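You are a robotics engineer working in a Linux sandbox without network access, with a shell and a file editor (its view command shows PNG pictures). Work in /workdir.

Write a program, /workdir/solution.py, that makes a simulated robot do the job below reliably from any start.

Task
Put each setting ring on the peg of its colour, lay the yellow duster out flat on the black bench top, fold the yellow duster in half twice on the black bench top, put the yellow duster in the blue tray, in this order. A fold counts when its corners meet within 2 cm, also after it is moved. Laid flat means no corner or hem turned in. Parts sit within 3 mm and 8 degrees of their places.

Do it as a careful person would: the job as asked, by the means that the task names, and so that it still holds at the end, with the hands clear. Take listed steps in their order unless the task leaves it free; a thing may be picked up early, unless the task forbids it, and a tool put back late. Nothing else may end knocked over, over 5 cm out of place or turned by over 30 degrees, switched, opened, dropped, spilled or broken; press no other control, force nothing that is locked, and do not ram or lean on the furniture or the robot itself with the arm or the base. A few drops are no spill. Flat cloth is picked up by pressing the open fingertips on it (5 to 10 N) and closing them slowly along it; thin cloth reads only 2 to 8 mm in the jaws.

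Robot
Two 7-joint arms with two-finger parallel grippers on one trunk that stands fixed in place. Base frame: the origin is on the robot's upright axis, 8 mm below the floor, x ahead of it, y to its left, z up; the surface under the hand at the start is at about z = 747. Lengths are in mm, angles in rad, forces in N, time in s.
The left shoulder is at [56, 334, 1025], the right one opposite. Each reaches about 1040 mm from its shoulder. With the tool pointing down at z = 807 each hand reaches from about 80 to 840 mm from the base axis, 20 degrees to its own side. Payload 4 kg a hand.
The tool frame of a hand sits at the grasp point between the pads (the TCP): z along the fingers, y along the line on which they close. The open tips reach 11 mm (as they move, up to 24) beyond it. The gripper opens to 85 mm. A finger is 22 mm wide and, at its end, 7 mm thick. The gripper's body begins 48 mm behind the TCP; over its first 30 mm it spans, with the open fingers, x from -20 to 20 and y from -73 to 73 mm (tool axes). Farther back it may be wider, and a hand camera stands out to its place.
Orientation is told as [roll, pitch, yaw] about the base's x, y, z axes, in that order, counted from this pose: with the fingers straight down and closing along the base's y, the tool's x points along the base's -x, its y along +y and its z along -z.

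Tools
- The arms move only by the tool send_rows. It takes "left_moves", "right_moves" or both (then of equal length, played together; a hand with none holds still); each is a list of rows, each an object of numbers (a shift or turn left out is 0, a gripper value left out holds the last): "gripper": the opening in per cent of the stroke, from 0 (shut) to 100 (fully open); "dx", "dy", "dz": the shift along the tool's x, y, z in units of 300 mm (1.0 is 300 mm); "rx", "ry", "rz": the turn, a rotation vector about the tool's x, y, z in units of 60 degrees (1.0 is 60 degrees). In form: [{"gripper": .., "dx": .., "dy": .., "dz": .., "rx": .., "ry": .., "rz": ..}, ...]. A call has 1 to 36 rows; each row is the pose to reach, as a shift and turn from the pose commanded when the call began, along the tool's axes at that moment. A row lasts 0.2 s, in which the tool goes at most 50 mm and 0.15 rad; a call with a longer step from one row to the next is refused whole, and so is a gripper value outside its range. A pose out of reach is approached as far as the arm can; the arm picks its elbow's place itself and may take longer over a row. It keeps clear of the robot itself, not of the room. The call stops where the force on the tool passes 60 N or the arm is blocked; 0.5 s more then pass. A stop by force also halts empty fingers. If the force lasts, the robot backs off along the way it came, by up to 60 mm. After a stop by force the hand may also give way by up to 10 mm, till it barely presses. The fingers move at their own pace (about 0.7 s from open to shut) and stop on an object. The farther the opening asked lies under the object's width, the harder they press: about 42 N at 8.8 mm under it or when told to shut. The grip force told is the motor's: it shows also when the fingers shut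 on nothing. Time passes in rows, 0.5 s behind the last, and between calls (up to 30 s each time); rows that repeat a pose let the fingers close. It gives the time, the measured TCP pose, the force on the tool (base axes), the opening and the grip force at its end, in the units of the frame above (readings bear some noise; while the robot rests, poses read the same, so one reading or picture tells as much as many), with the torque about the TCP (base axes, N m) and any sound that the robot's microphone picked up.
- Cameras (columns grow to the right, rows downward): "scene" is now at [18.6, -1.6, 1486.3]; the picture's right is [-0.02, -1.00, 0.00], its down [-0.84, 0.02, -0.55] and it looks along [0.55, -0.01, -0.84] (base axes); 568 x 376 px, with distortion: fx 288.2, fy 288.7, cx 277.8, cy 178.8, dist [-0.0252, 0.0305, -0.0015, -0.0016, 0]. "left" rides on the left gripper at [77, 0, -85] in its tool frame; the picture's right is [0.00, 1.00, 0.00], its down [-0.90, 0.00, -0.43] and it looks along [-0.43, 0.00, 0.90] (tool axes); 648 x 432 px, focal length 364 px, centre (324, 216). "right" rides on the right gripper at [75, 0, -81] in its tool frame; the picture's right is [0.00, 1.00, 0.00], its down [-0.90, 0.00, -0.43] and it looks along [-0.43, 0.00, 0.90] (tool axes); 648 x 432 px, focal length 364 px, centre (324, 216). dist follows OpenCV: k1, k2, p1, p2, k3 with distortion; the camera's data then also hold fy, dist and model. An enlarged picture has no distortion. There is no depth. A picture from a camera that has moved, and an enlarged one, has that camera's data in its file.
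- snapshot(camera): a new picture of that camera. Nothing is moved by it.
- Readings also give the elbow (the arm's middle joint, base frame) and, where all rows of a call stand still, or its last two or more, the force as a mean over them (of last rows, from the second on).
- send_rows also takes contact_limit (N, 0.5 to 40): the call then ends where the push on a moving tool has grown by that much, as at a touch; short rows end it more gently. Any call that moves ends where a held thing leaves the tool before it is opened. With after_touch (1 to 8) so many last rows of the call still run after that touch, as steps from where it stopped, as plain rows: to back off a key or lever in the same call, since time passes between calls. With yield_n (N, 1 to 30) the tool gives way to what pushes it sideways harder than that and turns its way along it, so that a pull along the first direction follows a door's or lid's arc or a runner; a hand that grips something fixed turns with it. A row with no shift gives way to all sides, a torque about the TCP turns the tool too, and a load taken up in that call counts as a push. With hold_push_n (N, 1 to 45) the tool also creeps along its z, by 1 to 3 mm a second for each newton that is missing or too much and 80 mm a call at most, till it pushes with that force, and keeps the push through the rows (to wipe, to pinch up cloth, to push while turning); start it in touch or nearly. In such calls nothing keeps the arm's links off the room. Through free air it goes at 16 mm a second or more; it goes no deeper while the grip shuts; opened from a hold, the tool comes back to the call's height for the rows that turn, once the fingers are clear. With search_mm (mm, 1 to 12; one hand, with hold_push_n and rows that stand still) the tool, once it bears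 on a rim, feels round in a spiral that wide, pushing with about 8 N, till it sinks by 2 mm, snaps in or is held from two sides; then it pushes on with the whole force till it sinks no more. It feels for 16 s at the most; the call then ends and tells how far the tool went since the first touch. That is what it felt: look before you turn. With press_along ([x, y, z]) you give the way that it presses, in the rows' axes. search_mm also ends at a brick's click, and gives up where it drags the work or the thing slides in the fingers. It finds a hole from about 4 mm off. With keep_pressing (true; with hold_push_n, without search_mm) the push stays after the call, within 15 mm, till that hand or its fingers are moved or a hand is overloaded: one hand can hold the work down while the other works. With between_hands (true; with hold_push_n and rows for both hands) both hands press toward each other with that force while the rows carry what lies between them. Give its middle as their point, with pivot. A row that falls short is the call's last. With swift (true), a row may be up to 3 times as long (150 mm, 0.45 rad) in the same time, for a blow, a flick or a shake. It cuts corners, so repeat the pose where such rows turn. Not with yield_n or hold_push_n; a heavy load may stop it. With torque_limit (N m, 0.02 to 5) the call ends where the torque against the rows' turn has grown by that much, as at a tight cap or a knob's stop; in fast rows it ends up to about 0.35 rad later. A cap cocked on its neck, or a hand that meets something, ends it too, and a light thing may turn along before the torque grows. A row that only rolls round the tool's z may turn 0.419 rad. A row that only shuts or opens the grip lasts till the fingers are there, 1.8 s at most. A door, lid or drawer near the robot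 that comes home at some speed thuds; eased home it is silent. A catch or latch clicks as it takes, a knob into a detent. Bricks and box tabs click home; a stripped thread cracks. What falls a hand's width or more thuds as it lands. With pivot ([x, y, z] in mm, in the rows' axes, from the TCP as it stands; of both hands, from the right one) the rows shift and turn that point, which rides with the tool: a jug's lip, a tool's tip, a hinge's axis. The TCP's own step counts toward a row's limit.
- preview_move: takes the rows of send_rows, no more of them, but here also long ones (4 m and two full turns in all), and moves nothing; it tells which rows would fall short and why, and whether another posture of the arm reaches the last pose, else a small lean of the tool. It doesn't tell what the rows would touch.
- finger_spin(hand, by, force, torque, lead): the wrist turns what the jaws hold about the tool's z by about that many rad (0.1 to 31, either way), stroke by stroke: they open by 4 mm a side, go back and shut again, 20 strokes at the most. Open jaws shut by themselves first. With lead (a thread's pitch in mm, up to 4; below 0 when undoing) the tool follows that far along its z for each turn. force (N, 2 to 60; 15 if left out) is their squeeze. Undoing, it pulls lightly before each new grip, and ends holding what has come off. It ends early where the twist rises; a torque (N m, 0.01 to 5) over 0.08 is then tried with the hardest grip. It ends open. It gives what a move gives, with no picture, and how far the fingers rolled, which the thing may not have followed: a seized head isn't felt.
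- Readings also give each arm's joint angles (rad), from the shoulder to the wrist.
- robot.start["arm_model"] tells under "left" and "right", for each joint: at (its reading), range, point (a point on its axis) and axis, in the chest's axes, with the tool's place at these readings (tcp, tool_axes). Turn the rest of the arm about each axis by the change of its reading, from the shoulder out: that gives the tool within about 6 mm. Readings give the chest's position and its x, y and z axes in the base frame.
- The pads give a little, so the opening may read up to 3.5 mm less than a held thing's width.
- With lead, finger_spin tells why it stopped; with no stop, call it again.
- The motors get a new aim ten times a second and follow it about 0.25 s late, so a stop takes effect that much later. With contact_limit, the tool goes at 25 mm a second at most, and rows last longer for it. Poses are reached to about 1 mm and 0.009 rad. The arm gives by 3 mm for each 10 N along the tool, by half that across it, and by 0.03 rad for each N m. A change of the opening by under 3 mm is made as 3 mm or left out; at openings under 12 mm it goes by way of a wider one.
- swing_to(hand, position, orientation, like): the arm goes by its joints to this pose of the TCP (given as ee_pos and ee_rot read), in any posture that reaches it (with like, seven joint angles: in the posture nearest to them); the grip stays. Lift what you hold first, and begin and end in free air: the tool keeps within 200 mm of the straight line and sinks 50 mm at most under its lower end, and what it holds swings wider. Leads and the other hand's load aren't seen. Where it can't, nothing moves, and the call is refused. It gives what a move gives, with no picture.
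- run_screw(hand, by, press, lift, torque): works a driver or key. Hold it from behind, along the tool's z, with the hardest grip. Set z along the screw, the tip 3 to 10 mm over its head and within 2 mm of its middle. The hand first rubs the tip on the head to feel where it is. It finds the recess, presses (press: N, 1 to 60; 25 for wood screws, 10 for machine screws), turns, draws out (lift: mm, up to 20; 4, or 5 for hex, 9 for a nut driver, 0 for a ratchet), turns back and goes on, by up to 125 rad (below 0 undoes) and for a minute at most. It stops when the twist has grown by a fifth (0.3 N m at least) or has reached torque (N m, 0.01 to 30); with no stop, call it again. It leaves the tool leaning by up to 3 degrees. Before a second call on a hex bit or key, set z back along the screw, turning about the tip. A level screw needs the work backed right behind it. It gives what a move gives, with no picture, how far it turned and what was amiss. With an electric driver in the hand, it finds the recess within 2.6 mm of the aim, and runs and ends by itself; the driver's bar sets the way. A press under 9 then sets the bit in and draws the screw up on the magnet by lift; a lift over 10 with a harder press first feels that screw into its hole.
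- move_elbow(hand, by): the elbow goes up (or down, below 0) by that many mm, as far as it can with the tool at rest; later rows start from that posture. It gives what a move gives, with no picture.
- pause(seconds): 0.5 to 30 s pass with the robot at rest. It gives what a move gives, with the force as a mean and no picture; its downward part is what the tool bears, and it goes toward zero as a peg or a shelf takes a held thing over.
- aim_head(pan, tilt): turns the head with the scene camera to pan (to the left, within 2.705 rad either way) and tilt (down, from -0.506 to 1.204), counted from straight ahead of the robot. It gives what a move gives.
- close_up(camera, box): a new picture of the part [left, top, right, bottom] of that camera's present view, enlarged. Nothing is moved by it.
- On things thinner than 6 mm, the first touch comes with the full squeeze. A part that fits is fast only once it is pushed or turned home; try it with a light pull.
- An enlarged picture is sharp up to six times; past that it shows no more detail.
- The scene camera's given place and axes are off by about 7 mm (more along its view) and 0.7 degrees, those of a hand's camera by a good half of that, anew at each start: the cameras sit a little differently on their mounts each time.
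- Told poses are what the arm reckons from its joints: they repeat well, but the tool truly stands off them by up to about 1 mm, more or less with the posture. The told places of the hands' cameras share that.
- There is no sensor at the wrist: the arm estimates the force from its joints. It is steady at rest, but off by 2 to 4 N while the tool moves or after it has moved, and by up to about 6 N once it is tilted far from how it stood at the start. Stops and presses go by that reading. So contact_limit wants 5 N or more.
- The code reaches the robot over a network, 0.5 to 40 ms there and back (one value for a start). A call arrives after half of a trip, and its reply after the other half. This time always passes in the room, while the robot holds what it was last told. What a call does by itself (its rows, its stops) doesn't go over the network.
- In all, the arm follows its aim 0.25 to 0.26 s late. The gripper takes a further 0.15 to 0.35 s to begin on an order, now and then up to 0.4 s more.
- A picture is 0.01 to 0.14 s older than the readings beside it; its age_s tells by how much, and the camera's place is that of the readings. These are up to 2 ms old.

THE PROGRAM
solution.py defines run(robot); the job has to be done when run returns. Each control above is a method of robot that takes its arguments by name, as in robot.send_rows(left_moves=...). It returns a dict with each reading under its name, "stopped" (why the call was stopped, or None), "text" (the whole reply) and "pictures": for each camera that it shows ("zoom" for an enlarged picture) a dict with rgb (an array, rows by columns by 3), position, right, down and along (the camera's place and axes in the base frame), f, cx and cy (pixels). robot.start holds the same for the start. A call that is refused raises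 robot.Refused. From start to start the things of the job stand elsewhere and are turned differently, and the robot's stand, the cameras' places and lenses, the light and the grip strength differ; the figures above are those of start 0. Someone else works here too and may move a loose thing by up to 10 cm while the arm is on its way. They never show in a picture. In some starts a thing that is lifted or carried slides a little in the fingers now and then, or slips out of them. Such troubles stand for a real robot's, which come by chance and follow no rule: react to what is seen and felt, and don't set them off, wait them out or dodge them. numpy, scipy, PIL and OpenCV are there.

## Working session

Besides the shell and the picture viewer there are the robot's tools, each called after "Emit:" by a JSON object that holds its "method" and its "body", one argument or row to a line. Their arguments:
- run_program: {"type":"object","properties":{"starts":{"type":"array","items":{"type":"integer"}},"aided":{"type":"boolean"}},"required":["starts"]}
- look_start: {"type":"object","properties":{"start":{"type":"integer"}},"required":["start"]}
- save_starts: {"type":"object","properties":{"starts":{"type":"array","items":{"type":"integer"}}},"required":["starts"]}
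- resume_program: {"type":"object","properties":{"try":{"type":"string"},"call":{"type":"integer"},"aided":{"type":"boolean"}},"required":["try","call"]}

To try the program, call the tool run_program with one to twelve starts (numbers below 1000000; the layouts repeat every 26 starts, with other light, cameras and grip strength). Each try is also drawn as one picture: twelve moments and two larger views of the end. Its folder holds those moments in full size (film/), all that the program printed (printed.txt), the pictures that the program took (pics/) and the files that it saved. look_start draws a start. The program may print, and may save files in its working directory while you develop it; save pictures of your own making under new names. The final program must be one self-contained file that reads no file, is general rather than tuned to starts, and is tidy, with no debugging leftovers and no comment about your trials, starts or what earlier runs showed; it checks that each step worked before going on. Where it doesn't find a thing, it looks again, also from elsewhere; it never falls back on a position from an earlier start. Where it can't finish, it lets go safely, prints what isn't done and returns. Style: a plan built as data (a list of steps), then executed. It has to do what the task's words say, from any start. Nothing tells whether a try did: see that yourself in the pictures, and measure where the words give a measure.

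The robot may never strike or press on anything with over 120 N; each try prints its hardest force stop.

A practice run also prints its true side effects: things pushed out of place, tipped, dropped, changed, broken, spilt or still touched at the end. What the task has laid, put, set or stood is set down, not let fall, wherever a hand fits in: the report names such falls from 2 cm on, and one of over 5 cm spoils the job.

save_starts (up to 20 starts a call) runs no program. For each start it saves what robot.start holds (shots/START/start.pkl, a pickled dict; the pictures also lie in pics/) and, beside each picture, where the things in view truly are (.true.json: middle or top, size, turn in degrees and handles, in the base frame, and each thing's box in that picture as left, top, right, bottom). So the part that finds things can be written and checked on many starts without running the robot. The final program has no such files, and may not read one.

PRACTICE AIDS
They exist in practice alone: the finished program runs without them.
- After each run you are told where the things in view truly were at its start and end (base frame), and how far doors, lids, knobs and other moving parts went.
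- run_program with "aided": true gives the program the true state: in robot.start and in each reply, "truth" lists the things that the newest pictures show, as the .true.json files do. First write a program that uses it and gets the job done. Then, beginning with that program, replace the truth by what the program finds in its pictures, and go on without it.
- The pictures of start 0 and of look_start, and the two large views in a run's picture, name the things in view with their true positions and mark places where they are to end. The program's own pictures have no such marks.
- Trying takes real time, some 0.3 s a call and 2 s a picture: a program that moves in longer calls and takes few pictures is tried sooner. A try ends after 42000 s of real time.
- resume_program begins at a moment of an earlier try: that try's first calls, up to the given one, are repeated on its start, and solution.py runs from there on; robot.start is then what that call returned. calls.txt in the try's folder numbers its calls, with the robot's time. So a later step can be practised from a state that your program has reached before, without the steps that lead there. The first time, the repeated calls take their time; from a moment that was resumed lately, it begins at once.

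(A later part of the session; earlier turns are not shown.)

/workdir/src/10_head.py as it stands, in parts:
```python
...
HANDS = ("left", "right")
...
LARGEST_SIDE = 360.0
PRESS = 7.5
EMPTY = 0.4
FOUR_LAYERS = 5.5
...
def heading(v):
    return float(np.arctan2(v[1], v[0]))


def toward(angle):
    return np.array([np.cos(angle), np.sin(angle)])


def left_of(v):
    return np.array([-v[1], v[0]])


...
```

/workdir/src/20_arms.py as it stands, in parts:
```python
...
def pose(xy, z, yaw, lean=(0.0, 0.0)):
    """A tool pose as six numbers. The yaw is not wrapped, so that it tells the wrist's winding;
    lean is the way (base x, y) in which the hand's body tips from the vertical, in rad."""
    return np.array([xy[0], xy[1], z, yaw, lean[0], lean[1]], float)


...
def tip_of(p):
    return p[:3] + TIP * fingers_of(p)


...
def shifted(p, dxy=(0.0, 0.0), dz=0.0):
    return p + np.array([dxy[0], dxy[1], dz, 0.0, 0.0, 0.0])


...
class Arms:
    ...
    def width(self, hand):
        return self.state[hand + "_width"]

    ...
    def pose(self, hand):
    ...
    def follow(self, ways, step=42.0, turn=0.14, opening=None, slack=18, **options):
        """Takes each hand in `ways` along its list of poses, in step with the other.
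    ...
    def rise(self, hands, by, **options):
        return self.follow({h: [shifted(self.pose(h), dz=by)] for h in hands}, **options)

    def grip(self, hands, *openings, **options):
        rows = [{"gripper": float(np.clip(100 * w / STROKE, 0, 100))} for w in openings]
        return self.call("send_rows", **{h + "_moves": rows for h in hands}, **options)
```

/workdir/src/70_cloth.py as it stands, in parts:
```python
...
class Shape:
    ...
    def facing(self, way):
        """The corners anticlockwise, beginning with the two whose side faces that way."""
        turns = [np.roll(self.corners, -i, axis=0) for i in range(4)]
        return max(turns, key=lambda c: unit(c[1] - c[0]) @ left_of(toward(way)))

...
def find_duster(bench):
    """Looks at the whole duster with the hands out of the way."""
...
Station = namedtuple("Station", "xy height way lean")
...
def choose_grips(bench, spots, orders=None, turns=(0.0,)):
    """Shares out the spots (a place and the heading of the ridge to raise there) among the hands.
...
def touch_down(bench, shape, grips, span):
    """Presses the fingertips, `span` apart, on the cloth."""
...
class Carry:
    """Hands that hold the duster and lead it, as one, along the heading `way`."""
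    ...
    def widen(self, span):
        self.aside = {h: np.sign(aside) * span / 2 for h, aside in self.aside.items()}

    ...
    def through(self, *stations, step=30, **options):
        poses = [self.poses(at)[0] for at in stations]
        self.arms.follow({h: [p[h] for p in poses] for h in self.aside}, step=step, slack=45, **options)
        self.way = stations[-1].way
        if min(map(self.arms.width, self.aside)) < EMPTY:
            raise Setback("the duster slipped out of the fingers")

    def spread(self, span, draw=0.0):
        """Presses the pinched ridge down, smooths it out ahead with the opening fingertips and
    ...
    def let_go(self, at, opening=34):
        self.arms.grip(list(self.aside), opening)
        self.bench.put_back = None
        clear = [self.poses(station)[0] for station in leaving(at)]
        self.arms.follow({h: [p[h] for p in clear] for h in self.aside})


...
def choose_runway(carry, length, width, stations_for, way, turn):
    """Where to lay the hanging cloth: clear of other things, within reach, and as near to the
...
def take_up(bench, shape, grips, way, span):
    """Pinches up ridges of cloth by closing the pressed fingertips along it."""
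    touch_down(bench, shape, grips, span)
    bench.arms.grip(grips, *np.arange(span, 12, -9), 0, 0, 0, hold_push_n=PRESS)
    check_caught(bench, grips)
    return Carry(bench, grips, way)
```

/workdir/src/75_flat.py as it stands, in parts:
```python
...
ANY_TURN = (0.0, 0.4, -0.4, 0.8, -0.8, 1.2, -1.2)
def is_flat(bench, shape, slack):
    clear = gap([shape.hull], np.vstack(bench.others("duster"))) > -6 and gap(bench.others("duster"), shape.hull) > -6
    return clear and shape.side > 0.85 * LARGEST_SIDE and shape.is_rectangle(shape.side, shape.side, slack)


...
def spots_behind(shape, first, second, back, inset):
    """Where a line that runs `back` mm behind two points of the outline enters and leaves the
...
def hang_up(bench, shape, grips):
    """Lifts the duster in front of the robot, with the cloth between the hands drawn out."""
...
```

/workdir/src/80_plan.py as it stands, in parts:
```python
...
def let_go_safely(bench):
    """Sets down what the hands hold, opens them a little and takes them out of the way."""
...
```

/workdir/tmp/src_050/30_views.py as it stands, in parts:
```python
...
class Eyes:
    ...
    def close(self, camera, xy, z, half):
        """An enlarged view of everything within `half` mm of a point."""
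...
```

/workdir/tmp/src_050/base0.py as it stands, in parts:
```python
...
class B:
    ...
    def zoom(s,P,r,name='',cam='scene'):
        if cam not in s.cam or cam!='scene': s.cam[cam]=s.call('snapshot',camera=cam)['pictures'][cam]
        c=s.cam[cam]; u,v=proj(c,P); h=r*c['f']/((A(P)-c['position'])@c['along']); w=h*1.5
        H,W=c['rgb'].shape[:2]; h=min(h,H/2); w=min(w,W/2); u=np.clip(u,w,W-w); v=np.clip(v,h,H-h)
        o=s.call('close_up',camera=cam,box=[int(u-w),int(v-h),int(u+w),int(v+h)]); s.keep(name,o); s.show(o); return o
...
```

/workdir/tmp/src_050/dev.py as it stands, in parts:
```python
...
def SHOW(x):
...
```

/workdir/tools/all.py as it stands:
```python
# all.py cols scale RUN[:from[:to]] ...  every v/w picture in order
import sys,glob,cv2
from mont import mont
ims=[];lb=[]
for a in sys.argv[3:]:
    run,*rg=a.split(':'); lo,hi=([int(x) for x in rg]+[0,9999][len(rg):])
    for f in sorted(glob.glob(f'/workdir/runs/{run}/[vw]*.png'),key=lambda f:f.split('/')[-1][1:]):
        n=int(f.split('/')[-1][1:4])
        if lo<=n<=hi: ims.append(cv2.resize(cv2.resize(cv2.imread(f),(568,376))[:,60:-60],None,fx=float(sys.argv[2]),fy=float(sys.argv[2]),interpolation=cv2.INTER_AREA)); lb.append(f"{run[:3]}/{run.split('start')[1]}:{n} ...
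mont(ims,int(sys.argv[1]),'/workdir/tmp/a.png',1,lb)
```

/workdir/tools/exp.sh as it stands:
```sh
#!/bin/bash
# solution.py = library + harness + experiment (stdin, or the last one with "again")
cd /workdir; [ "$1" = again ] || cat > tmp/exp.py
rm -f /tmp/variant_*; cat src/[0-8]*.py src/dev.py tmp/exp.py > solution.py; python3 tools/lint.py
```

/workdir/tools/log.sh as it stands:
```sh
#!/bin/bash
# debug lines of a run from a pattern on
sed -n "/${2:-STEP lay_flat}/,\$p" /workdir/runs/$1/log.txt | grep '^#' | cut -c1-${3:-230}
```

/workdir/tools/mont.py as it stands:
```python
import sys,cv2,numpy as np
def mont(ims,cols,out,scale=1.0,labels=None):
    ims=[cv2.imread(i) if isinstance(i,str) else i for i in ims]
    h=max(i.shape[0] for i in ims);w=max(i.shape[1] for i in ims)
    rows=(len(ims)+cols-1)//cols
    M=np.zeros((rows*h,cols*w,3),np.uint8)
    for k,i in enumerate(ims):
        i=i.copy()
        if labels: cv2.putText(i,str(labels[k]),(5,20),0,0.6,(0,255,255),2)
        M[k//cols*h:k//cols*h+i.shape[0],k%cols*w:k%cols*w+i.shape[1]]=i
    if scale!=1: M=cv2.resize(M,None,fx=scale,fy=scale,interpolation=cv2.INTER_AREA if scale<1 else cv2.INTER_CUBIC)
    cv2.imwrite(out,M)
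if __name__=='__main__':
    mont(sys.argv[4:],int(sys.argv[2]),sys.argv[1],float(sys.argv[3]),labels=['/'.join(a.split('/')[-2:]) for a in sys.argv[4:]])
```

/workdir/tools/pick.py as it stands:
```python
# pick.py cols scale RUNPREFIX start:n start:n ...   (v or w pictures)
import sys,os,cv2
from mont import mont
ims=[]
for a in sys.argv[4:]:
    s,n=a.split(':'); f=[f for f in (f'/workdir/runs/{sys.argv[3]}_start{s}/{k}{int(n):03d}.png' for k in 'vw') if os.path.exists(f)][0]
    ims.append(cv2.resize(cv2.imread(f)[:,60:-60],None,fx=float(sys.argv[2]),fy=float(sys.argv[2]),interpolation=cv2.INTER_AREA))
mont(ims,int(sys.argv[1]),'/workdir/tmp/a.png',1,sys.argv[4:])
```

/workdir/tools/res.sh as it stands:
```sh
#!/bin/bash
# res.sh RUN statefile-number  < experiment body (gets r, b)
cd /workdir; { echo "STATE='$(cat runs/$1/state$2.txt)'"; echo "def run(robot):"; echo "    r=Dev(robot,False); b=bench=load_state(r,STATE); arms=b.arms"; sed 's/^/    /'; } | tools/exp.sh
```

View /workdir/tmp/a.png

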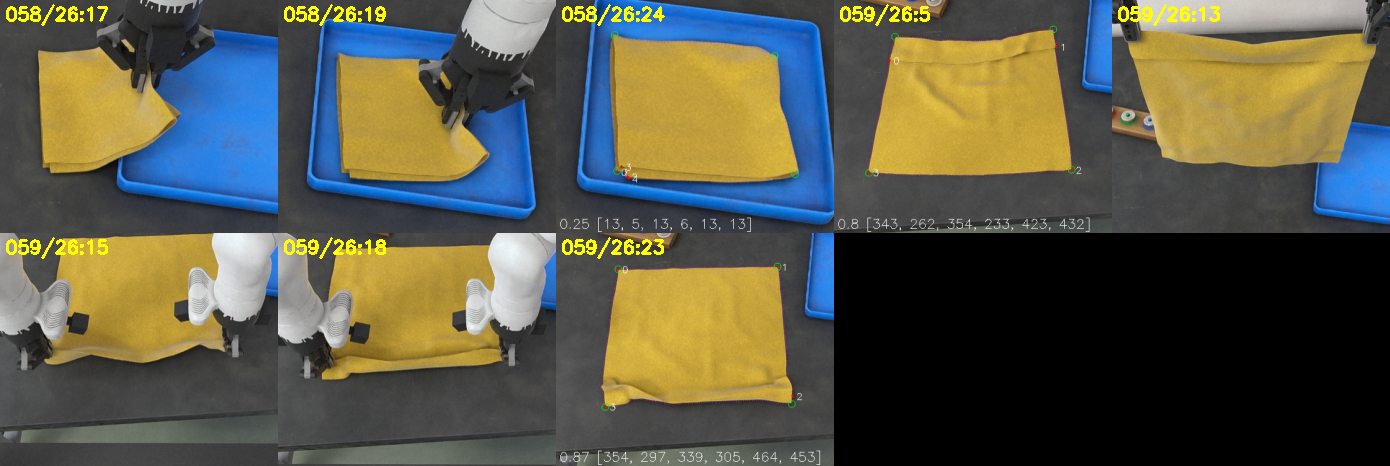

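```bash
cd /workdir && cat > tmp/body.py <<'EOF'
for LEAN,H,BACK,WID,BEH in ((-0.5,40,12,3,40),(-0.5,32,5,3,30),(-0.2,34,14,4,30)):
    shape=find_duster(b); print(is_flat(b,shape,14),spread(r))
    carry=hang_up(b,shape,choose_grips(b,spots_behind(shape,*shape.facing(np.pi)[:2],BEH,11),turns=ANY_TURN)); print('--',LEAN,H,BACK,WID,BEH,carry.span)
    outward=heading(-bench.front[1]); carry=Carry(bench,HANDS,outward); carry.splay=0.7; carry.widen(carry.span+WID)
    stations_for=partial(runway,bench,LARGEST_SIDE-50,LARGEST_SIDE/2-44,LEAN,brush=0.25)
    *opening,_,end=choose_runway(carry,LARGEST_SIDE-8,LARGEST_SIDE-8,stations_for,outward,0.3)
    carry.through(*opening,end._replace(xy=end.xy-(49-BACK)*toward(end.way),height=H)); print([arms.state[h+'_contact_force'] for h in HANDS])
    SHOW(bench.eyes.close("scene",end.xy-100*toward(end.way),bench.z,220))
    carry.through(end._replace(xy=end.xy-49*toward(end.way),height=8),end._replace(xy=end.xy-49*toward(end.way),height=4,lean=0),step=8)
    carry.spread(38,30)
shape=find_duster(b); print(is_flat(b,shape,14),spread(r))
EOF
tools/res.sh 041_start26 101 < tmp/body.py
```

```text
(no output)
```

Emit:
{"method": "resume_program", "body": {
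  "try": "041_start26",
  "call": 118,
  "aided": true
}}

```text
start 26: the program ran to its end; ended at 307 s after 61 calls; force stops 0; side effects: none; picture: runs/060_start26/film.png
truly, at the start (base frame, mm): wooden peg stand middle [696.0, 267.0, 753.0], turned 75.0 degrees; white-banded setting ring middle [662.0, 455.0, 741.0], turned 118.0 degrees; blue-banded setting ring middle [471.0, 411.0, 741.0], turned -167.0 degrees; green-banded setting ring middle [348.0, 120.0, 741.0], turned -132.0 degrees; red-banded setting ring middle [406.0, 462.0, 741.0], turned -8.0 degrees; yellow duster middle [745.0, -38.0, 756.0], its own corners [[665.0, 9.0, 735.0], [665.0, -128.0, 735.0], [812.0, -10.0, 760.0], [707.0, 97.0, 735.0]], 23% lying open; black bench top top [636.0, -14.0, 734.0], turned -86.0 degrees; tray top [559.0, -272.0, 738.0], turned -99.0 degrees; brass thumb nut middle [545.0, 706.0, 742.0], turned -86.0 degrees; brass thumb nut middle [610.0, 711.0, 742.0], turned -86.0 degrees; orange rubber stop middle [480.0, 702.0, 742.0], turned -86.0 degrees; black clamp bar middle [571.0, 773.0, 739.0], turned -87.0 degrees; blue tray middle [559.0, -272.0, 746.0], turned -99.0 degrees
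truly, at the end (base frame, mm): wooden peg stand middle [695.0, 266.0, 753.0], turned 75.0 degrees; white-banded setting ring middle [673.0, 185.0, 759.0], turned 145.0 degrees; blue-banded setting ring middle [686.0, 232.0, 759.0], turned -141.0 degrees; green-banded setting ring middle [701.0, 285.0, 759.0], turned -60.0 degrees; red-banded setting ring middle [716.0, 344.0, 759.0], turned 1.0 degrees; yellow duster middle [366.0, 96.0, 738.0], its own corners [[485.0, 296.0, 740.0], [535.0, -57.0, 735.0], [274.0, -93.0, 735.0], [289.0, 258.0, 749.0]], 68% lying open; black bench top top [636.0, -14.0, 734.0], turned -86.0 degrees; tray top [559.0, -272.0, 738.0], turned -99.0 degrees; blue tray middle [559.0, -272.0, 746.0], turned -99.0 degrees; orange rubber stop middle [480.0, 702.0, 742.0], turned -86.0 degrees; brass thumb nut middle [347.0, 744.0, 742.0], turned -86.0 degrees
False [343, 262, 354, 233, 423, 432]
-- -0.5 40 12 3 40 335.574866449045
[[-0.6, 0.2, -0.6], [0.3, -1.8, -0.2]]
False [353, 297, 352, 294, 463, 458]
-- -0.5 32 5 3 30 339.61405703558364
[[-0.7, -1.6, -1.7], [1.9, -1.6, -0.7]]
False [354, 239, 353, 208, 427, 410]
-- -0.2 34 14 4 30 339.47693110039603
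[[-0.3, -4.2, -1.9], [0.3, 2.2, 1.0]]
False [356, 263, 351, 199, 442, 399]
```

```bash
cd /workdir && export PYTHONPATH=$PYTHONPATH:tools && python3 tools/all.py 4 0.7 060_start26:7
```

```text
(no output)
```

View /workdir/tmp/a.png

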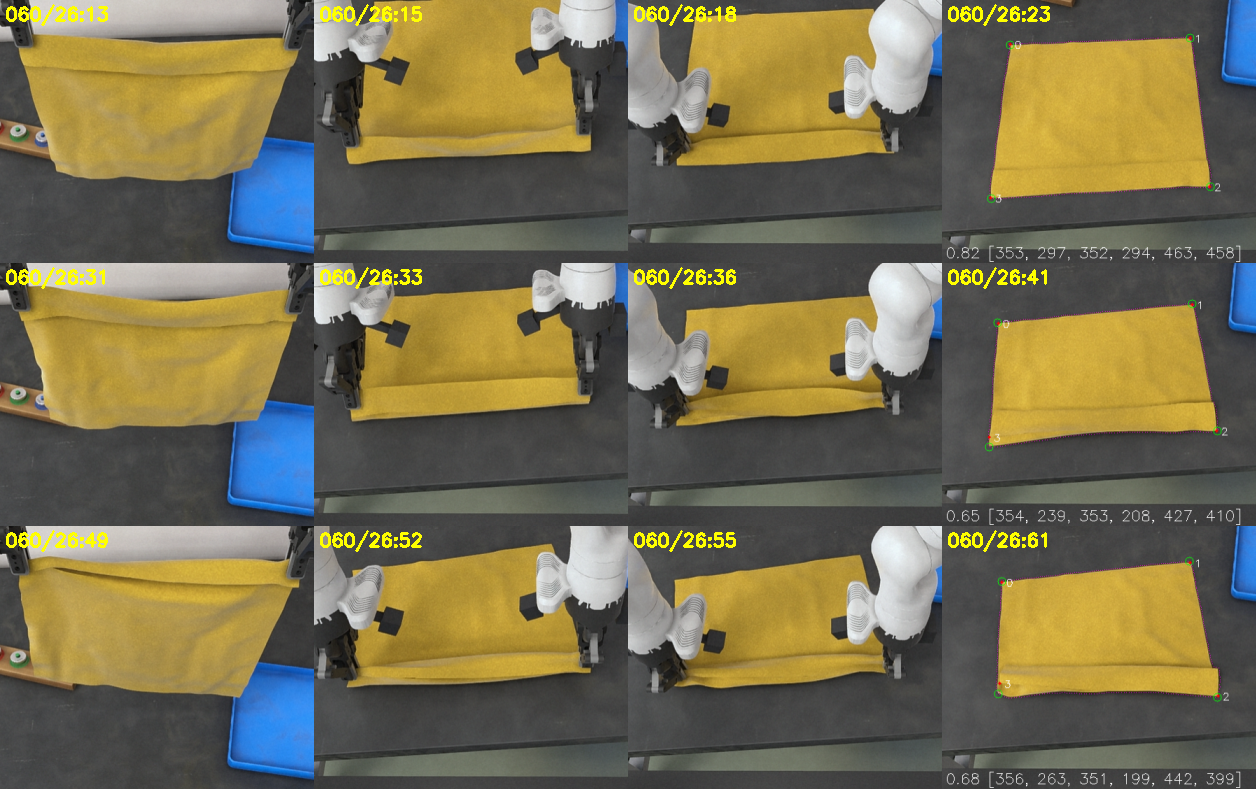

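```bash
cd /workdir && cat > tmp/body.py <<'EOF'
for k,(LEAN,H,BACK,WID,DRAG,LOW,TILT) in enumerate(((-0.5,40,10,3,50,7,0.12),(-0.5,32,4,3,40,5,0.0),(-0.3,36,10,3,40,7,0.12))):
    shape=find_duster(b); print(is_flat(b,shape,14),spread(r))
    if k and not is_flat(b,shape,25): break
    carry=hang_up(b,shape,choose_grips(b,spots_behind(shape,*shape.facing(np.pi)[:2],40,11),turns=ANY_TURN)); print('--',LEAN,H,BACK,WID,carry.span)
    outward=heading(-bench.front[1]); carry=Carry(bench,HANDS,outward); carry.splay=0.7; carry.widen(carry.span+WID)
    stations_for=partial(runway,bench,LARGEST_SIDE-50,LARGEST_SIDE/2-44,LEAN,brush=0.3)
    *opening,_,end=choose_runway(carry,LARGEST_SIDE-8,LARGEST_SIDE-8,stations_for,outward,0.3)
    S=lambda back,h,lean: Station(end.xy-back*toward(end.way),h,end.way,lean); Z=lambda: SHOW(bench.eyes.close("scene",end.xy-100*toward(end.way),bench.z,220))
    carry.through(*opening,S(37+DRAG-BACK,H,LEAN))
    carry.through(S(37+DRAG,LOW+1,LEAN),step=8); Z()
    carry.through(S(37,LOW,-0.1),S(37,4,TILT),step=8)
    carry.spread(38,18)
else: shape=find_duster(b); print(is_flat(b,shape,14),spread(r))
EOF
tools/res.sh 041_start26 101 < tmp/body.py
```

```text
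(no output)
```

Emit:
{"method": "resume_program", "body": {
  "try": "041_start26",
  "call": 118,
  "aided": true
}}

```text
start 26: the program ran to its end; ended at 235 s after 24 calls; force stops 0; side effects: none; picture: runs/061_start26/film.png
truly, at the start (base frame, mm): wooden peg stand middle [696.0, 267.0, 753.0], turned 75.0 degrees; white-banded setting ring middle [662.0, 455.0, 741.0], turned 118.0 degrees; blue-banded setting ring middle [471.0, 411.0, 741.0], turned -167.0 degrees; green-banded setting ring middle [348.0, 120.0, 741.0], turned -132.0 degrees; red-banded setting ring middle [406.0, 462.0, 741.0], turned -8.0 degrees; yellow duster middle [745.0, -38.0, 756.0], its own corners [[665.0, 9.0, 735.0], [665.0, -128.0, 735.0], [812.0, -10.0, 760.0], [707.0, 97.0, 735.0]], 23% lying open; black bench top top [636.0, -14.0, 734.0], turned -86.0 degrees; tray top [559.0, -272.0, 738.0], turned -99.0 degrees; brass thumb nut middle [545.0, 706.0, 742.0], turned -86.0 degrees; brass thumb nut middle [610.0, 711.0, 742.0], turned -86.0 degrees; orange rubber stop middle [480.0, 702.0, 742.0], turned -86.0 degrees; black clamp bar middle [571.0, 773.0, 739.0], turned -87.0 degrees; blue tray middle [559.0, -272.0, 746.0], turned -99.0 degrees
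truly, at the end (base frame, mm): wooden peg stand middle [695.0, 266.0, 753.0], turned 75.0 degrees; white-banded setting ring middle [673.0, 185.0, 759.0], turned 145.0 degrees; blue-banded setting ring middle [686.0, 232.0, 759.0], turned -141.0 degrees; green-banded setting ring middle [701.0, 285.0, 759.0], turned -60.0 degrees; red-banded setting ring middle [716.0, 344.0, 759.0], turned 1.0 degrees; yellow duster middle [381.0, 77.0, 736.0], its own corners [[560.0, 239.0, 741.0], [525.0, -113.0, 735.0], [255.0, -95.0, 735.0], [253.0, 256.0, 735.0]], 82% lying open; black bench top top [636.0, -14.0, 734.0], turned -86.0 degrees; tray top [559.0, -272.0, 738.0], turned -99.0 degrees; blue tray middle [559.0, -272.0, 746.0], turned -99.0 degrees; orange rubber stop middle [480.0, 702.0, 742.0], turned -86.0 degrees; brass thumb nut middle [347.0, 744.0, 742.0], turned -86.0 degrees
False [343, 262, 354, 233, 423, 432]
-- -0.5 40 10 3 335.6015951030644
False [353, 270, 351, 307, 452, 458]
```

```bash
cd /workdir && export PYTHONPATH=$PYTHONPATH:tools && python3 tools/all.py 4 0.7 061_start26:7
```

```text
(no output)
```

View /workdir/tmp/a.png

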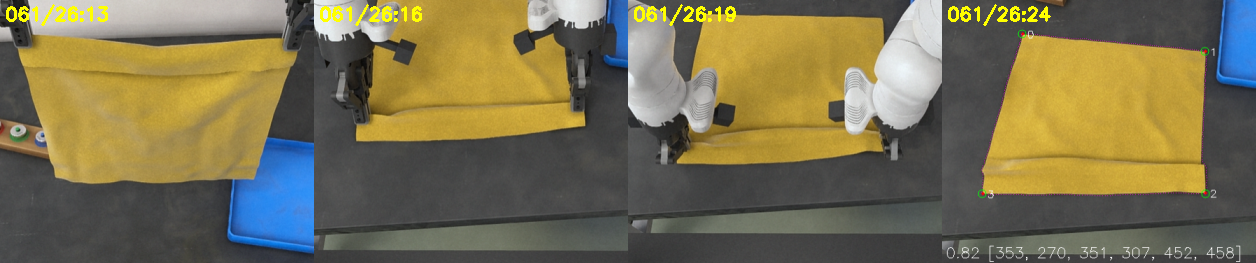

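```bash
cd /workdir && sed -n '/span/,$p' runs/061_start26/log.txt | cut -c1-210 | head -12
```

```text
(no output)
```

```bash
cd /workdir && grep -E '^(>> (9|1[0-9]|2[01]) |#)' runs/061_start26/log.txt | cut -c1-200 | head -24; python3 -c "
import cv2,numpy as np
a=[cv2.imread(f'runs/061_start26/{n}.png')[100:300,60:520] for n in ('w016','w019','v024')]
cv2.imwrite('tmp/a.png',cv2.resize(np.vstack(a),None,fx=1.5,fy=1.5))"
```

```text
#5 TRUE 0.8 [343, 262, 354, 233, 423, 432] [[521, 260, 738], [556, -82, 738], [294, -97, 735], [288, 257, 735]]
#5   rect [312.5 339.8 295.  353.1] misfit 29.27 blunt 18.86 wavy 19.19 area 1.01
#5   grips ('left', [327. , 250.2], [91., -0.,  0.]) ('right', [332.8, -86.8], [271.,   0.,  -0.]) 121.0
#8   strayed 0.0
>> 9 send_ 3 2s t205.1 | l [327.8, 249.8, 758.3] y91 F[-0.73, -1.12, 4.09] w38.9 e278 j1.2 | r [333.3, -86.9, 757.9] y-89 F[0.52, 0.07, 3.48] w38.9 e-191 j0.6
>> 10 send_ 6 29s t212.2 | l [328.8, 249.6, 759.8] y91 F[-1.48, -0.07, 7.55] w2.9 e279 j1.2 | r [334.5, -86.1, 759.2] y-89 F[0.32, 0.04, 7.61] w2.9 e-190 j0.6
#10   pinch [2.9, 2.9]
>> 11 send_ 4 5s t213.6 | l [327.3, 249.9, 824.9] y91 F[-2.6, -0.4, 0.3] w2.9 e307 j1.2 | r [333.7, -86.6, 825.3] y-89 F[-0.4, -0.5, -0.9] w2.9 e-234 j0.6
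>> 12 send_ 13 12s t216.9 | l [520.6, 167.0, 1136.7] y90 F[-0.5, 1.1, -0.9] w2.9 e290 j1.2 | r [520.6, -166.5, 1136.4] y-90 F[-1.0, -0.5, 0.5] w2.9 e-300 j1.1
>> 13 close_up {'camera': 'scene', 'box': [179, 82, 374, 211]}
#13   runway [272.3  80.8] -176.11 -34.94
>> 14 send_ 22 20s t222.3 | l [349.6, 255.6, 795.0] y91 F[-0.5, 0.7, -0.8] w2.9 e320 j1.4 | r [373.0, -80.0, 794.9] y-90 F[0.9, -2.1, 0.0] w2.9 e-229 j1.0
>> 15 send_ 5 6s t223.8 | l [359.7, 255.5, 763.4] y91 F[-1.3, -0.7, 2.4] w2.9 e318 j1.4 | r [383.0, -79.7, 762.9] y-89 F[0.5, -0.1, 0.4] w2.9 e-223 j1.0
>> 16 close_up {'camera': 'scene', 'box': [160, 171, 341, 291]}
>> 17 send_ 10 11s t226.4 | l [298.8, 249.7, 762.0] y91 F[0.2, 0.1, 0.4] w2.9 e243 j1.1 | r [317.5, -85.0, 762.7] y-90 F[-0.1, 0.1, -0.1] w2.9 e-151 j0.5
>> 18 send_ 3 5s t227.5 | l [298.7, 249.5, 761.0] y90 F[-0.21, 1.39, 6.58] w2.9 e242 j1.1 | r [317.1, -84.7, 761.4] y-90 F[-0.43, -1.36, 5.56] w2.9 e-149 j0.5
>> 19 close_up {'camera': 'scene', 'box': [151, 168, 350, 300]}
>> 20 send_ 13 12s t230.9 | l [272.2, 247.6, 758.9] y91 F[1.3, 0.1, 7.9] w42.9 e230 j1.1 | r [289.1, -85.3, 755.2] y-90 F[1.7, -0.7, 5.2] w42.3 e-131 j0.5 left hand out of reach, approached as far as 
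>> 21 send_ 1 2s t231.7 | l [271.4, 247.5, 797.3] y90 F[-1.8, -0.3, -0.4] w42.3 e263 j1.0 | r [287.8, -85.8, 792.0] y-90 F[-0.4, 0.6, -0.6] w40.9 e-169 j0.5
#24 TRUE 0.82 [353, 270, 351, 307, 452, 458] [[560, 239, 741], [525, -113, 735], [255, -95, 735], [253, 256, 735]]
#24   rect [271.6 357.2 312.4 352. ] misfit 49.91 blunt 29.64 wavy 9.37 area 1.03
#24   rect [271.6 357.2 312.4 352. ] misfit 49.91 blunt 29.64 wavy 9.37 area 1.03
```

View /workdir/tmp/a.png

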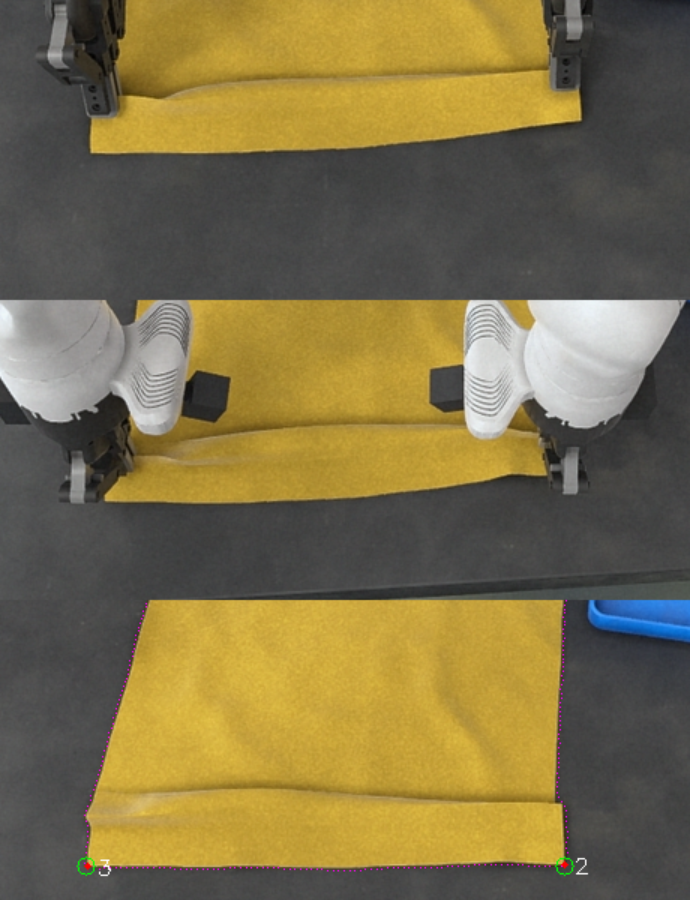

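```bash
cd /workdir && export PYTHONPATH=$PYTHONPATH:tools && for s in 27 34 39; do echo $s $(tools/log.sh 050_start$s "STEP lay" 60 | grep -B3 -A3 ' draw ' | grep -E 'TRUE|draw' | sed -E 's/ TRUE ([0-9.]+).*/:\1/; s/#[0-9]+ +draw//' | tr '\n' ' '); done; python3 tools/pick.py 6 0.5 050 27:139 27:147 27:164 27:172 27:189 27:197 27:213 27:221 27:236 27:244 27:277 27:285
```

```text
27 #139:0.86 [43.6 -6.9] #147:0.93 #164:0.88 [47.1 27.2] #172:0.91 #189:0.77 [ 73.4 -23.2] #197:0.91 #213:0.85 [41.1 17.6] #221:0.93 #236:0.81 [ 73.2 -34.7] #244:0.99 #277:0.85 [51.8 -4.1] #285:1.0 #405:0.86 [39.9 -8.3] #413:1.0 #506:0.69 [44.6 9.6] #514:0.76 #529:0.83 [44.7 8.9] #537:0.98
34 #189:0.87 [61. 4.6] #197:0.95 #252:0.89 [24.3 1.3] #260:0.9 #316:0.87 [61. 4.5] #324:0.96 #366:0.71 [ 54.8 -30.2] #375:0.84 #402:0.89 [65.1 12.1] #411:0.89 #469:0.84 [ 63.1 -11.4] #477:1.0
39 #142:0.85 [57. 21.4] #150:1.0 #165:0.84 [48.2 0.8] #175:1.0 #205:0.89 [53. 12.4] #215:0.96 #238:0.87 [51.8 -4. ] #248:0.91 #285:0.87 [47.9 -3.1] #294:0.93 #337:0.88 [ 50.4 -20.5] #345:0.93 #397:0.87 [52.7 8.1] #407:0.92 #496:0.82 [ 59.4 -14.5] #504:0.98 #595:0.69 [48.4 4.6] #603:0.79 #629:0.84 [55.7 -7.3] #638:0.97
```

View /workdir/tmp/a.png

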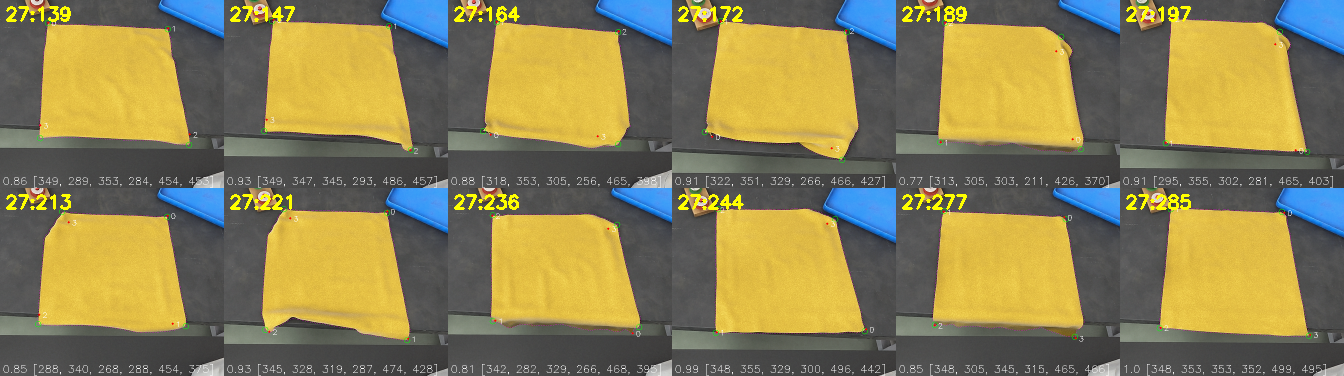

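```bash
cd /workdir && cat > tmp/body.py <<'EOF'
for k,(BEH,INS,SPAN,LEAN,H,TURN) in enumerate(((14,11,38,0.4,14,0),(10,11,38,0.0,10,0),(22,11,30,0.5,25,0),(10,30,38,0.3,14,1),(10,14,38,0.3,14,1))):
    shape=find_duster(b); print(is_flat(b,shape,14),spread(r))
    grips=choose_grips(b,[(xy,a+TURN*np.pi/2) for xy,a in spots_behind(shape,*shape.facing(np.pi)[:2],BEH,INS)],turns=ANY_TURN)
    try:
        carry=take_up(b,shape,grips,heading(left_of(tip_of(grips["right"])-tip_of(grips["left"]))),SPAN); print('--',BEH,INS,SPAN,LEAN,H,TURN,[arms.width(h) for h in HANDS])
        st=choose_runway(carry,LARGEST_SIDE-8,LARGEST_SIDE-8,partial(runway,bench,LARGEST_SIDE,LARGEST_SIDE/2-36,LEAN),heading(bench.front[1]),0.3); st[-1]=st[-1]._replace(height=H)
        carry.through(Station(carry.start,70,carry.way,0),Station(carry.start+[60,0],380,carry.way,0),*st)
        carry.let_go(st[-1])
    except Setback as e: print(e); let_go_safely(b)
shape=find_duster(b); print(is_flat(b,shape,14),spread(r))
EOF
tools/res.sh 041_start26 101 < tmp/body.py
```

```text
(no output)
```

Emit:
{"method": "resume_program", "body": {
  "try": "041_start26",
  "call": 118,
  "aided": true
}}

```text
start 26: the program ran to its end; ended at 340 s after 60 calls; force stops 0; side effects: none; picture: runs/062_start26/film.png
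truly, at the start (base frame, mm): wooden peg stand middle [696.0, 267.0, 753.0], turned 75.0 degrees; white-banded setting ring middle [662.0, 455.0, 741.0], turned 118.0 degrees; blue-banded setting ring middle [471.0, 411.0, 741.0], turned -167.0 degrees; green-banded setting ring middle [348.0, 120.0, 741.0], turned -132.0 degrees; red-banded setting ring middle [406.0, 462.0, 741.0], turned -8.0 degrees; yellow duster middle [745.0, -38.0, 756.0], its own corners [[665.0, 9.0, 735.0], [665.0, -128.0, 735.0], [812.0, -10.0, 760.0], [707.0, 97.0, 735.0]], 23% lying open; black bench top top [636.0, -14.0, 734.0], turned -86.0 degrees; tray top [559.0, -272.0, 738.0], turned -99.0 degrees; brass thumb nut middle [545.0, 706.0, 742.0], turned -86.0 degrees; brass thumb nut middle [610.0, 711.0, 742.0], turned -86.0 degrees; orange rubber stop middle [480.0, 702.0, 742.0], turned -86.0 degrees; black clamp bar middle [571.0, 773.0, 739.0], turned -87.0 degrees; blue tray middle [559.0, -272.0, 746.0], turned -99.0 degrees
truly, at the end (base frame, mm): wooden peg stand middle [695.0, 266.0, 753.0], turned 75.0 degrees; white-banded setting ring middle [673.0, 185.0, 759.0], turned 145.0 degrees; blue-banded setting ring middle [686.0, 232.0, 759.0], turned -141.0 degrees; green-banded setting ring middle [701.0, 285.0, 759.0], turned -60.0 degrees; red-banded setting ring middle [716.0, 344.0, 759.0], turned 1.0 degrees; yellow duster middle [511.0, 109.0, 747.0], its own corners [[508.0, 141.0, 759.0], [433.0, 98.0, 749.0], [508.0, 73.0, 756.0], [371.0, 94.0, 735.0]], 26% lying open; black bench top top [636.0, -14.0, 734.0], turned -86.0 degrees; tray top [559.0, -272.0, 738.0], turned -99.0 degrees; blue tray middle [559.0, -272.0, 746.0], turned -99.0 degrees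; orange rubber stop middle [480.0, 702.0, 742.0], turned -86.0 degrees
False [343, 262, 354, 233, 423, 432]
-- 14 11 38 0.4 14 0 [2.3, 2.3]
True [355, 342, 348, 343, 493, 490]
-- 10 11 38 0.0 10 0 [2.3, 2.3]
True [353, 350, 355, 339, 493, 495]
-- 22 11 30 0.5 25 0 [2.3, 0.9]
False [138, 134, 263, 290, 57, 164]
-- 10 30 38 0.3 14 1 [3.5, 2.9]
False [87, 79, 140, 146, 68, 63]
stopped in row 24 (right hand): the arm was blocked (hand on the other arm); the commanded pose is now the measured one
False [87, 79, 140, 146, 68, 63]
```

```bash
cd /workdir && export PYTHONPATH=$PYTHONPATH:tools && python3 tools/all.py 3 0.85 062_start26:7
```

```text
(no output)
```

View /workdir/tmp/a.png

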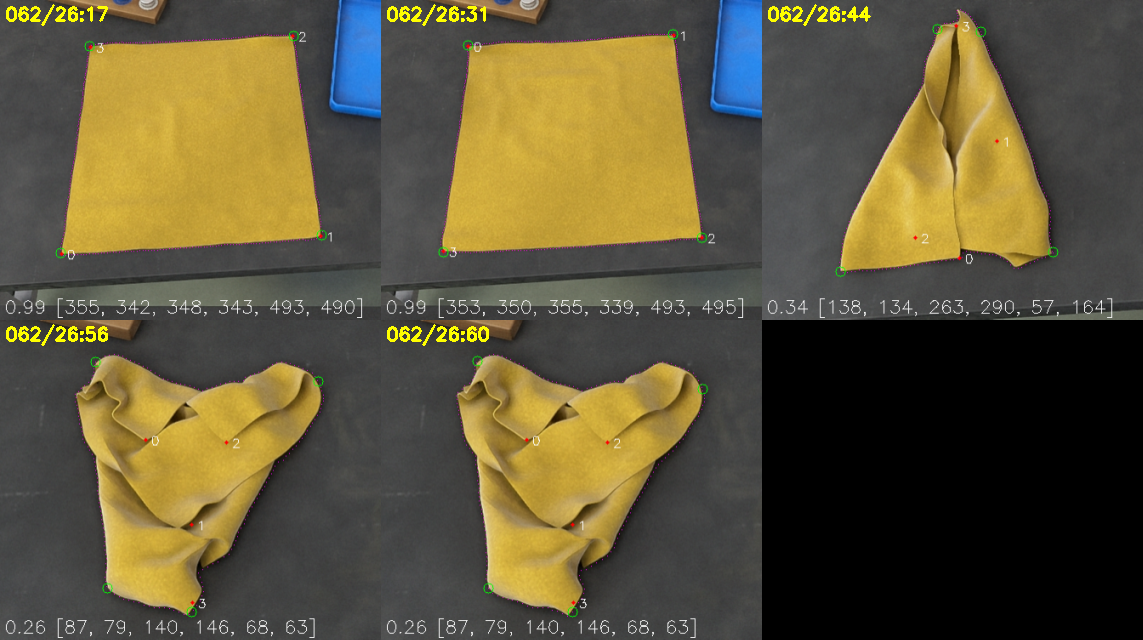

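```bash
cd /workdir && grep -E '^(>> (3[0-6]) |#.* TRUE)' runs/062_start26/log.txt | cut -c1-200 | head -12
```

```text
#5 TRUE 0.8 [343, 262, 354, 233, 423, 432] [[521, 260, 738], [556, -82, 738], [294, -97, 735], [288, 257, 735]]
#17 TRUE 0.99 [355, 342, 348, 343, 493, 490] [[230, 255, 736], [255, -100, 737], [596, -75, 753], [573, 273, 749]]
>> 30 snapshot {'camera': 'scene'}
>> 31 close_up {'camera': 'scene', 'box': [146, 152, 355, 291]}
#31 TRUE 0.99 [353, 350, 355, 339, 493, 495] [[572, 277, 753], [603, -75, 746], [254, -100, 735], [234, 255, 735]]
>> 32 send_ 15 2s t267.5 | l [254.2, 247.5, 809.3] y93 F[-0.7, -0.8, 0.4] w30.4 e277 j0.4 | r [275.0, -88.9, 808.6] y-86 F[-0.3, -0.4, -0.1] w30.4 e-211 j0.6
>> 33 send_ 11 2s t270.2 | l [256.5, 247.7, 761.3] y93 F[-1.8, -0.2, -0.1] w30.4 e265 j-0.3 | r [275.5, -89.2, 759.5] y-87 F[-1.3, 0.1, 0.9] w30.4 e-169 j0.6
>> 34 close_up {'camera': 'scene', 'box': [135, 148, 364, 300]}
>> 35 send_ 3 3s t271.4 | l [256.5, 248.0, 760.0] y93 F[-1.21, -0.49, 6.62] w30.4 e261 j-0.3 | r [275.7, -89.2, 758.6] y-87 F[-1.23, -1.11, 6.2] w30.4 e-169 j0.6
>> 36 send_ 5 24s t278.1 | l [256.3, 247.3, 760.7] y93 F[-1.33, -1.4, 7.68] w2.3 e264 j-0.3 | r [276.6, -88.0, 759.4] y-87 F[-0.24, 1.51, 7.48] w0.9 e-171 j0.6
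#44 TRUE 0.34 [138, 134, 263, 290, 57, 164] [[250, 205, 741], [387, 186, 735], [273, 257, 735], [536, 253, 754]]
#56 TRUE 0.26 [87, 79, 140, 146, 68, 63] [[508, 141, 759], [433, 98, 749], [508, 73, 756], [371, 94, 735]]
```

```bash
cd /workdir && grep -E '^(>> (3[7-9]) )' runs/062_start26/log.txt | cut -c1-250; grep -h ' pinch ' runs/0[3-6]*/log.txt | grep -oE '[0-9]+\.[0-9]' | sort -n | head -20 | tr '\n' ' '; grep -hE '^>> ([6-9]|1[0-4]) send' runs/050*/log.txt | grep -oE ' w-?[0-9]\.[0-9]' | sort | uniq -c
cat > tmp/body.py <<'EOF'
def corners(shape):
    for c in shape.facing(0)[:2][::-1]: zoom(b,'scene',c-[15,0],45,5)
for k,(BEH,INS,SPAN,LEAN,H,IRON) in enumerate(((14,11,38,0.3,14,1),(14,36,38,0.3,14,0),(18,28,44,0.3,14,0),(14,50,38,0.3,14,0))):
    if not k: shape=find_duster(b)
    grips=choose_grips(b,spots_behind(shape,*shape.facing(np.pi)[:2],BEH,INS),turns=ANY_TURN)
    carry=take_up(b,shape,grips,heading(left_of(tip_of(grips["right"])-tip_of(grips["left"]))),SPAN); print('--',BEH,INS,SPAN,LEAN,H,[arms.width(h) for h in HANDS])
    st=choose_runway(carry,LARGEST_SIDE-8,LARGEST_SIDE-8,partial(runway,bench,LARGEST_SIDE,LARGEST_SIDE/2-36,LEAN),heading(bench.front[1]),0.3); st[-1]=st[-1]._replace(height=H)
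    carry.through(Station(carry.start,70,carry.way,0),Station(carry.start+[60,0],380,carry.way,0),*st)
    carry.let_go(st[-1]); shape=find_duster(b); print(is_flat(b,shape,14),spread(r),[c[2] for c in r.T['yellow duster']['own_corners']]); corners(shape)
    if IRON:
        touch_down(b,shape,choose_grips(b,spots_behind(shape,*shape.facing(0)[:2],30,9),turns=ANY_TURN),0); arms.rise(HANDS,4)
        arms.follow({h:[shifted(arms.pose(h),30*toward(carry.way))] for h in HANDS},step=8); arms.grip(HANDS,0,0,0,0,0,hold_push_n=15); arms.rise(HANDS,30)
        shape=find_duster(b); print('ironed',is_flat(b,shape,14),spread(r),[c[2] for c in r.T['yellow duster']['own_corners']]); corners(shape)
EOF
tools/res.sh 041_start26 101 < tmp/body.py
```

```text
>> 37 send_ 36 27s t286.4 | l [405.3, 258.6, 855.4] y94 F[-0.3, -1.6, 0.1] w2.0 e464 j0.8 | r [428.2, -81.8, 853.8] y-86 F[0.7, -2.0, -0.2] w0.9 e-216 j1.2
>> 38 send_ 7 8s t288.5 | l [567.1, 270.5, 779.6] y94 F[-1.0, 0.2, -0.4] w2.0 e416 j1.1 | r [586.9, -69.9, 781.8] y-87 F[0.3, -1.6, -0.4] w0.9 e-209 j1.2
>> 39 send_ 1 4s t289.8 | l [567.4, 270.9, 779.4] y94 F[-1.41, 0.4, -0.77] w33.9 e416 j1.1 | r [586.9, -69.8, 781.7] y-87 F[0.52, -1.51, -0.34] w33.6 e-209 j1.2
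0.0 0.0 0.0 0.0 0.0 0.0 0.0 0.0 0.0 0.9 1.5 1.5 1.5 1.5 1.5 1.5 1.6 1.6 1.6 1.6      64  w0.0
```

Emit:
{"method": "resume_program", "body": {
  "try": "041_start26",
  "call": 118,
  "aided": true
}}

```text
start 26: the program ran to its end; ended at 343 s after 75 calls; force stops 0; side effects: none; picture: runs/063_start26/film.png
truly, at the start (base frame, mm): wooden peg stand middle [696.0, 267.0, 753.0], turned 75.0 degrees; white-banded setting ring middle [662.0, 455.0, 741.0], turned 118.0 degrees; blue-banded setting ring middle [471.0, 411.0, 741.0], turned -167.0 degrees; green-banded setting ring middle [348.0, 120.0, 741.0], turned -132.0 degrees; red-banded setting ring middle [406.0, 462.0, 741.0], turned -8.0 degrees; yellow duster middle [745.0, -38.0, 756.0], its own corners [[665.0, 9.0, 735.0], [665.0, -128.0, 735.0], [812.0, -10.0, 760.0], [707.0, 97.0, 735.0]], 23% lying open; black bench top top [636.0, -14.0, 734.0], turned -86.0 degrees; tray top [559.0, -272.0, 738.0], turned -99.0 degrees; brass thumb nut middle [545.0, 706.0, 742.0], turned -86.0 degrees; brass thumb nut middle [610.0, 711.0, 742.0], turned -86.0 degrees; orange rubber stop middle [480.0, 702.0, 742.0], turned -86.0 degrees; black clamp bar middle [571.0, 773.0, 739.0], turned -87.0 degrees; blue tray middle [559.0, -272.0, 746.0], turned -99.0 degrees
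truly, at the end (base frame, mm): wooden peg stand middle [695.0, 266.0, 753.0], turned 75.0 degrees; white-banded setting ring middle [673.0, 185.0, 759.0], turned 145.0 degrees; blue-banded setting ring middle [686.0, 232.0, 759.0], turned -141.0 degrees; green-banded setting ring middle [701.0, 285.0, 759.0], turned -60.0 degrees; red-banded setting ring middle [716.0, 344.0, 759.0], turned 1.0 degrees; yellow duster middle [419.0, 87.0, 735.0], its own corners [[569.0, 276.0, 750.0], [604.0, -75.0, 746.0], [256.0, -105.0, 735.0], [230.0, 250.0, 735.0]], 98% lying open; black bench top top [636.0, -14.0, 734.0], turned -86.0 degrees; tray top [559.0, -272.0, 738.0], turned -99.0 degrees; blue tray middle [559.0, -272.0, 746.0], turned -99.0 degrees; orange rubber stop middle [480.0, 702.0, 742.0], turned -86.0 degrees; brass thumb nut middle [347.0, 744.0, 742.0], turned -86.0 degrees
-- 14 11 38 0.3 14 [2.3, 2.3]
True [356, 343, 348, 342, 494, 489] [735.0, 736.0, 751.0, 749.0]
ironed True [357, 345, 349, 341, 497, 489] [735.0, 736.0, 750.0, 749.0]
-- 14 36 38 0.3 14 [2.3, 2.9]
True [354, 349, 354, 340, 496, 493] [751.0, 748.0, 735.0, 735.0]
-- 18 28 44 0.3 14 [8.7, 2.3]
True [358, 339, 353, 340, 493, 490] [735.0, 736.0, 749.0, 751.0]
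-- 14 50 38 0.3 14 [2.3, 2.3]
True [352, 349, 355, 340, 493, 495] [750.0, 746.0, 735.0, 735.0]
```

```bash
cd /workdir && export PYTHONPATH=$PYTHONPATH:tools && python3 tools/all.py 6 0.55 063_start26:7
```

```text
(no output)
```

View /workdir/tmp/a.png

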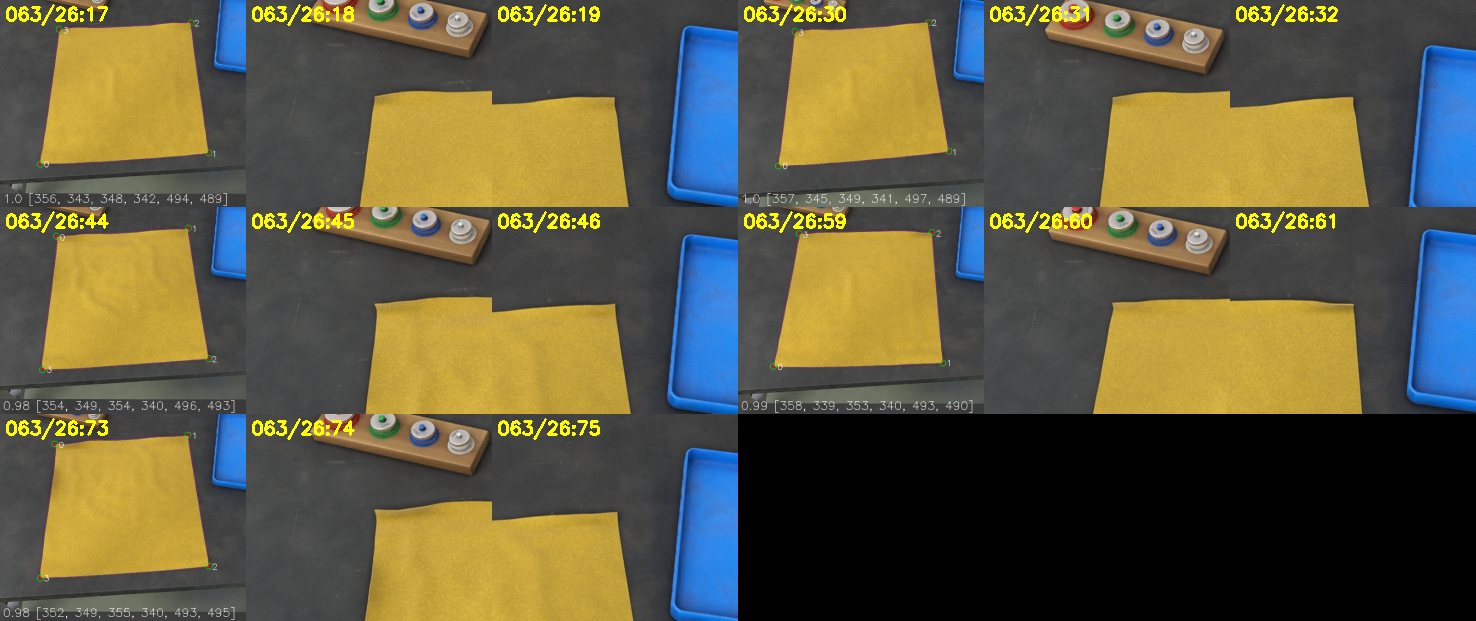

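```bash
cd /workdir && sed -i 's/^EMPTY = 0.4/EMPTY = 1.2/' src/10_head.py && cat > tmp/body.py <<'EOF'
for k,(BEH,INS,LEAN,H,BACK,SPREAD) in enumerate(((14,11,-0.3,16,0,1),(14,11,-0.3,16,0,0),(22,11,-0.3,20,3,1),(14,25,0.0,16,0,1),(28,11,-0.3,22,3,1))):
    if not k: shape=find_duster(b)
    grips=choose_grips(b,spots_behind(shape,*shape.facing(np.pi)[:2],BEH,INS),turns=ANY_TURN)
    hang_up(b,shape,grips); print('--',BEH,INS,LEAN,H,BACK,SPREAD,[arms.width(h) for h in HANDS])
    outward=heading(-bench.front[1]); carry=Carry(bench,HANDS,outward); carry.widen(carry.span+1)
    *opening,_,end=choose_runway(carry,LARGEST_SIDE-8,LARGEST_SIDE-8,partial(runway,bench,LARGEST_SIDE-10-BEH,LARGEST_SIDE/2-20-BEH,LEAN,brush=0.3),outward,0.3)
    S=lambda back,h,lean: Station(end.xy-back*toward(end.way),h,end.way,lean); Z=lambda: SHOW(bench.eyes.close("scene",end.xy-100*toward(end.way),bench.z,220))
    carry.through(*opening,S(30,40,LEAN),S(-BACK,H,LEAN),S(0,4,0))
    if SPREAD: carry.spread(38,0)
    else: Z(); carry.let_go(S(0,4,0),44)
    shape=find_duster(b); print(is_flat(b,shape,14),spread(r),[c[2] for c in r.T['yellow duster']['own_corners']])
EOF
tools/res.sh 041_start26 101 < tmp/body.py
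```

```text
(no output)
```

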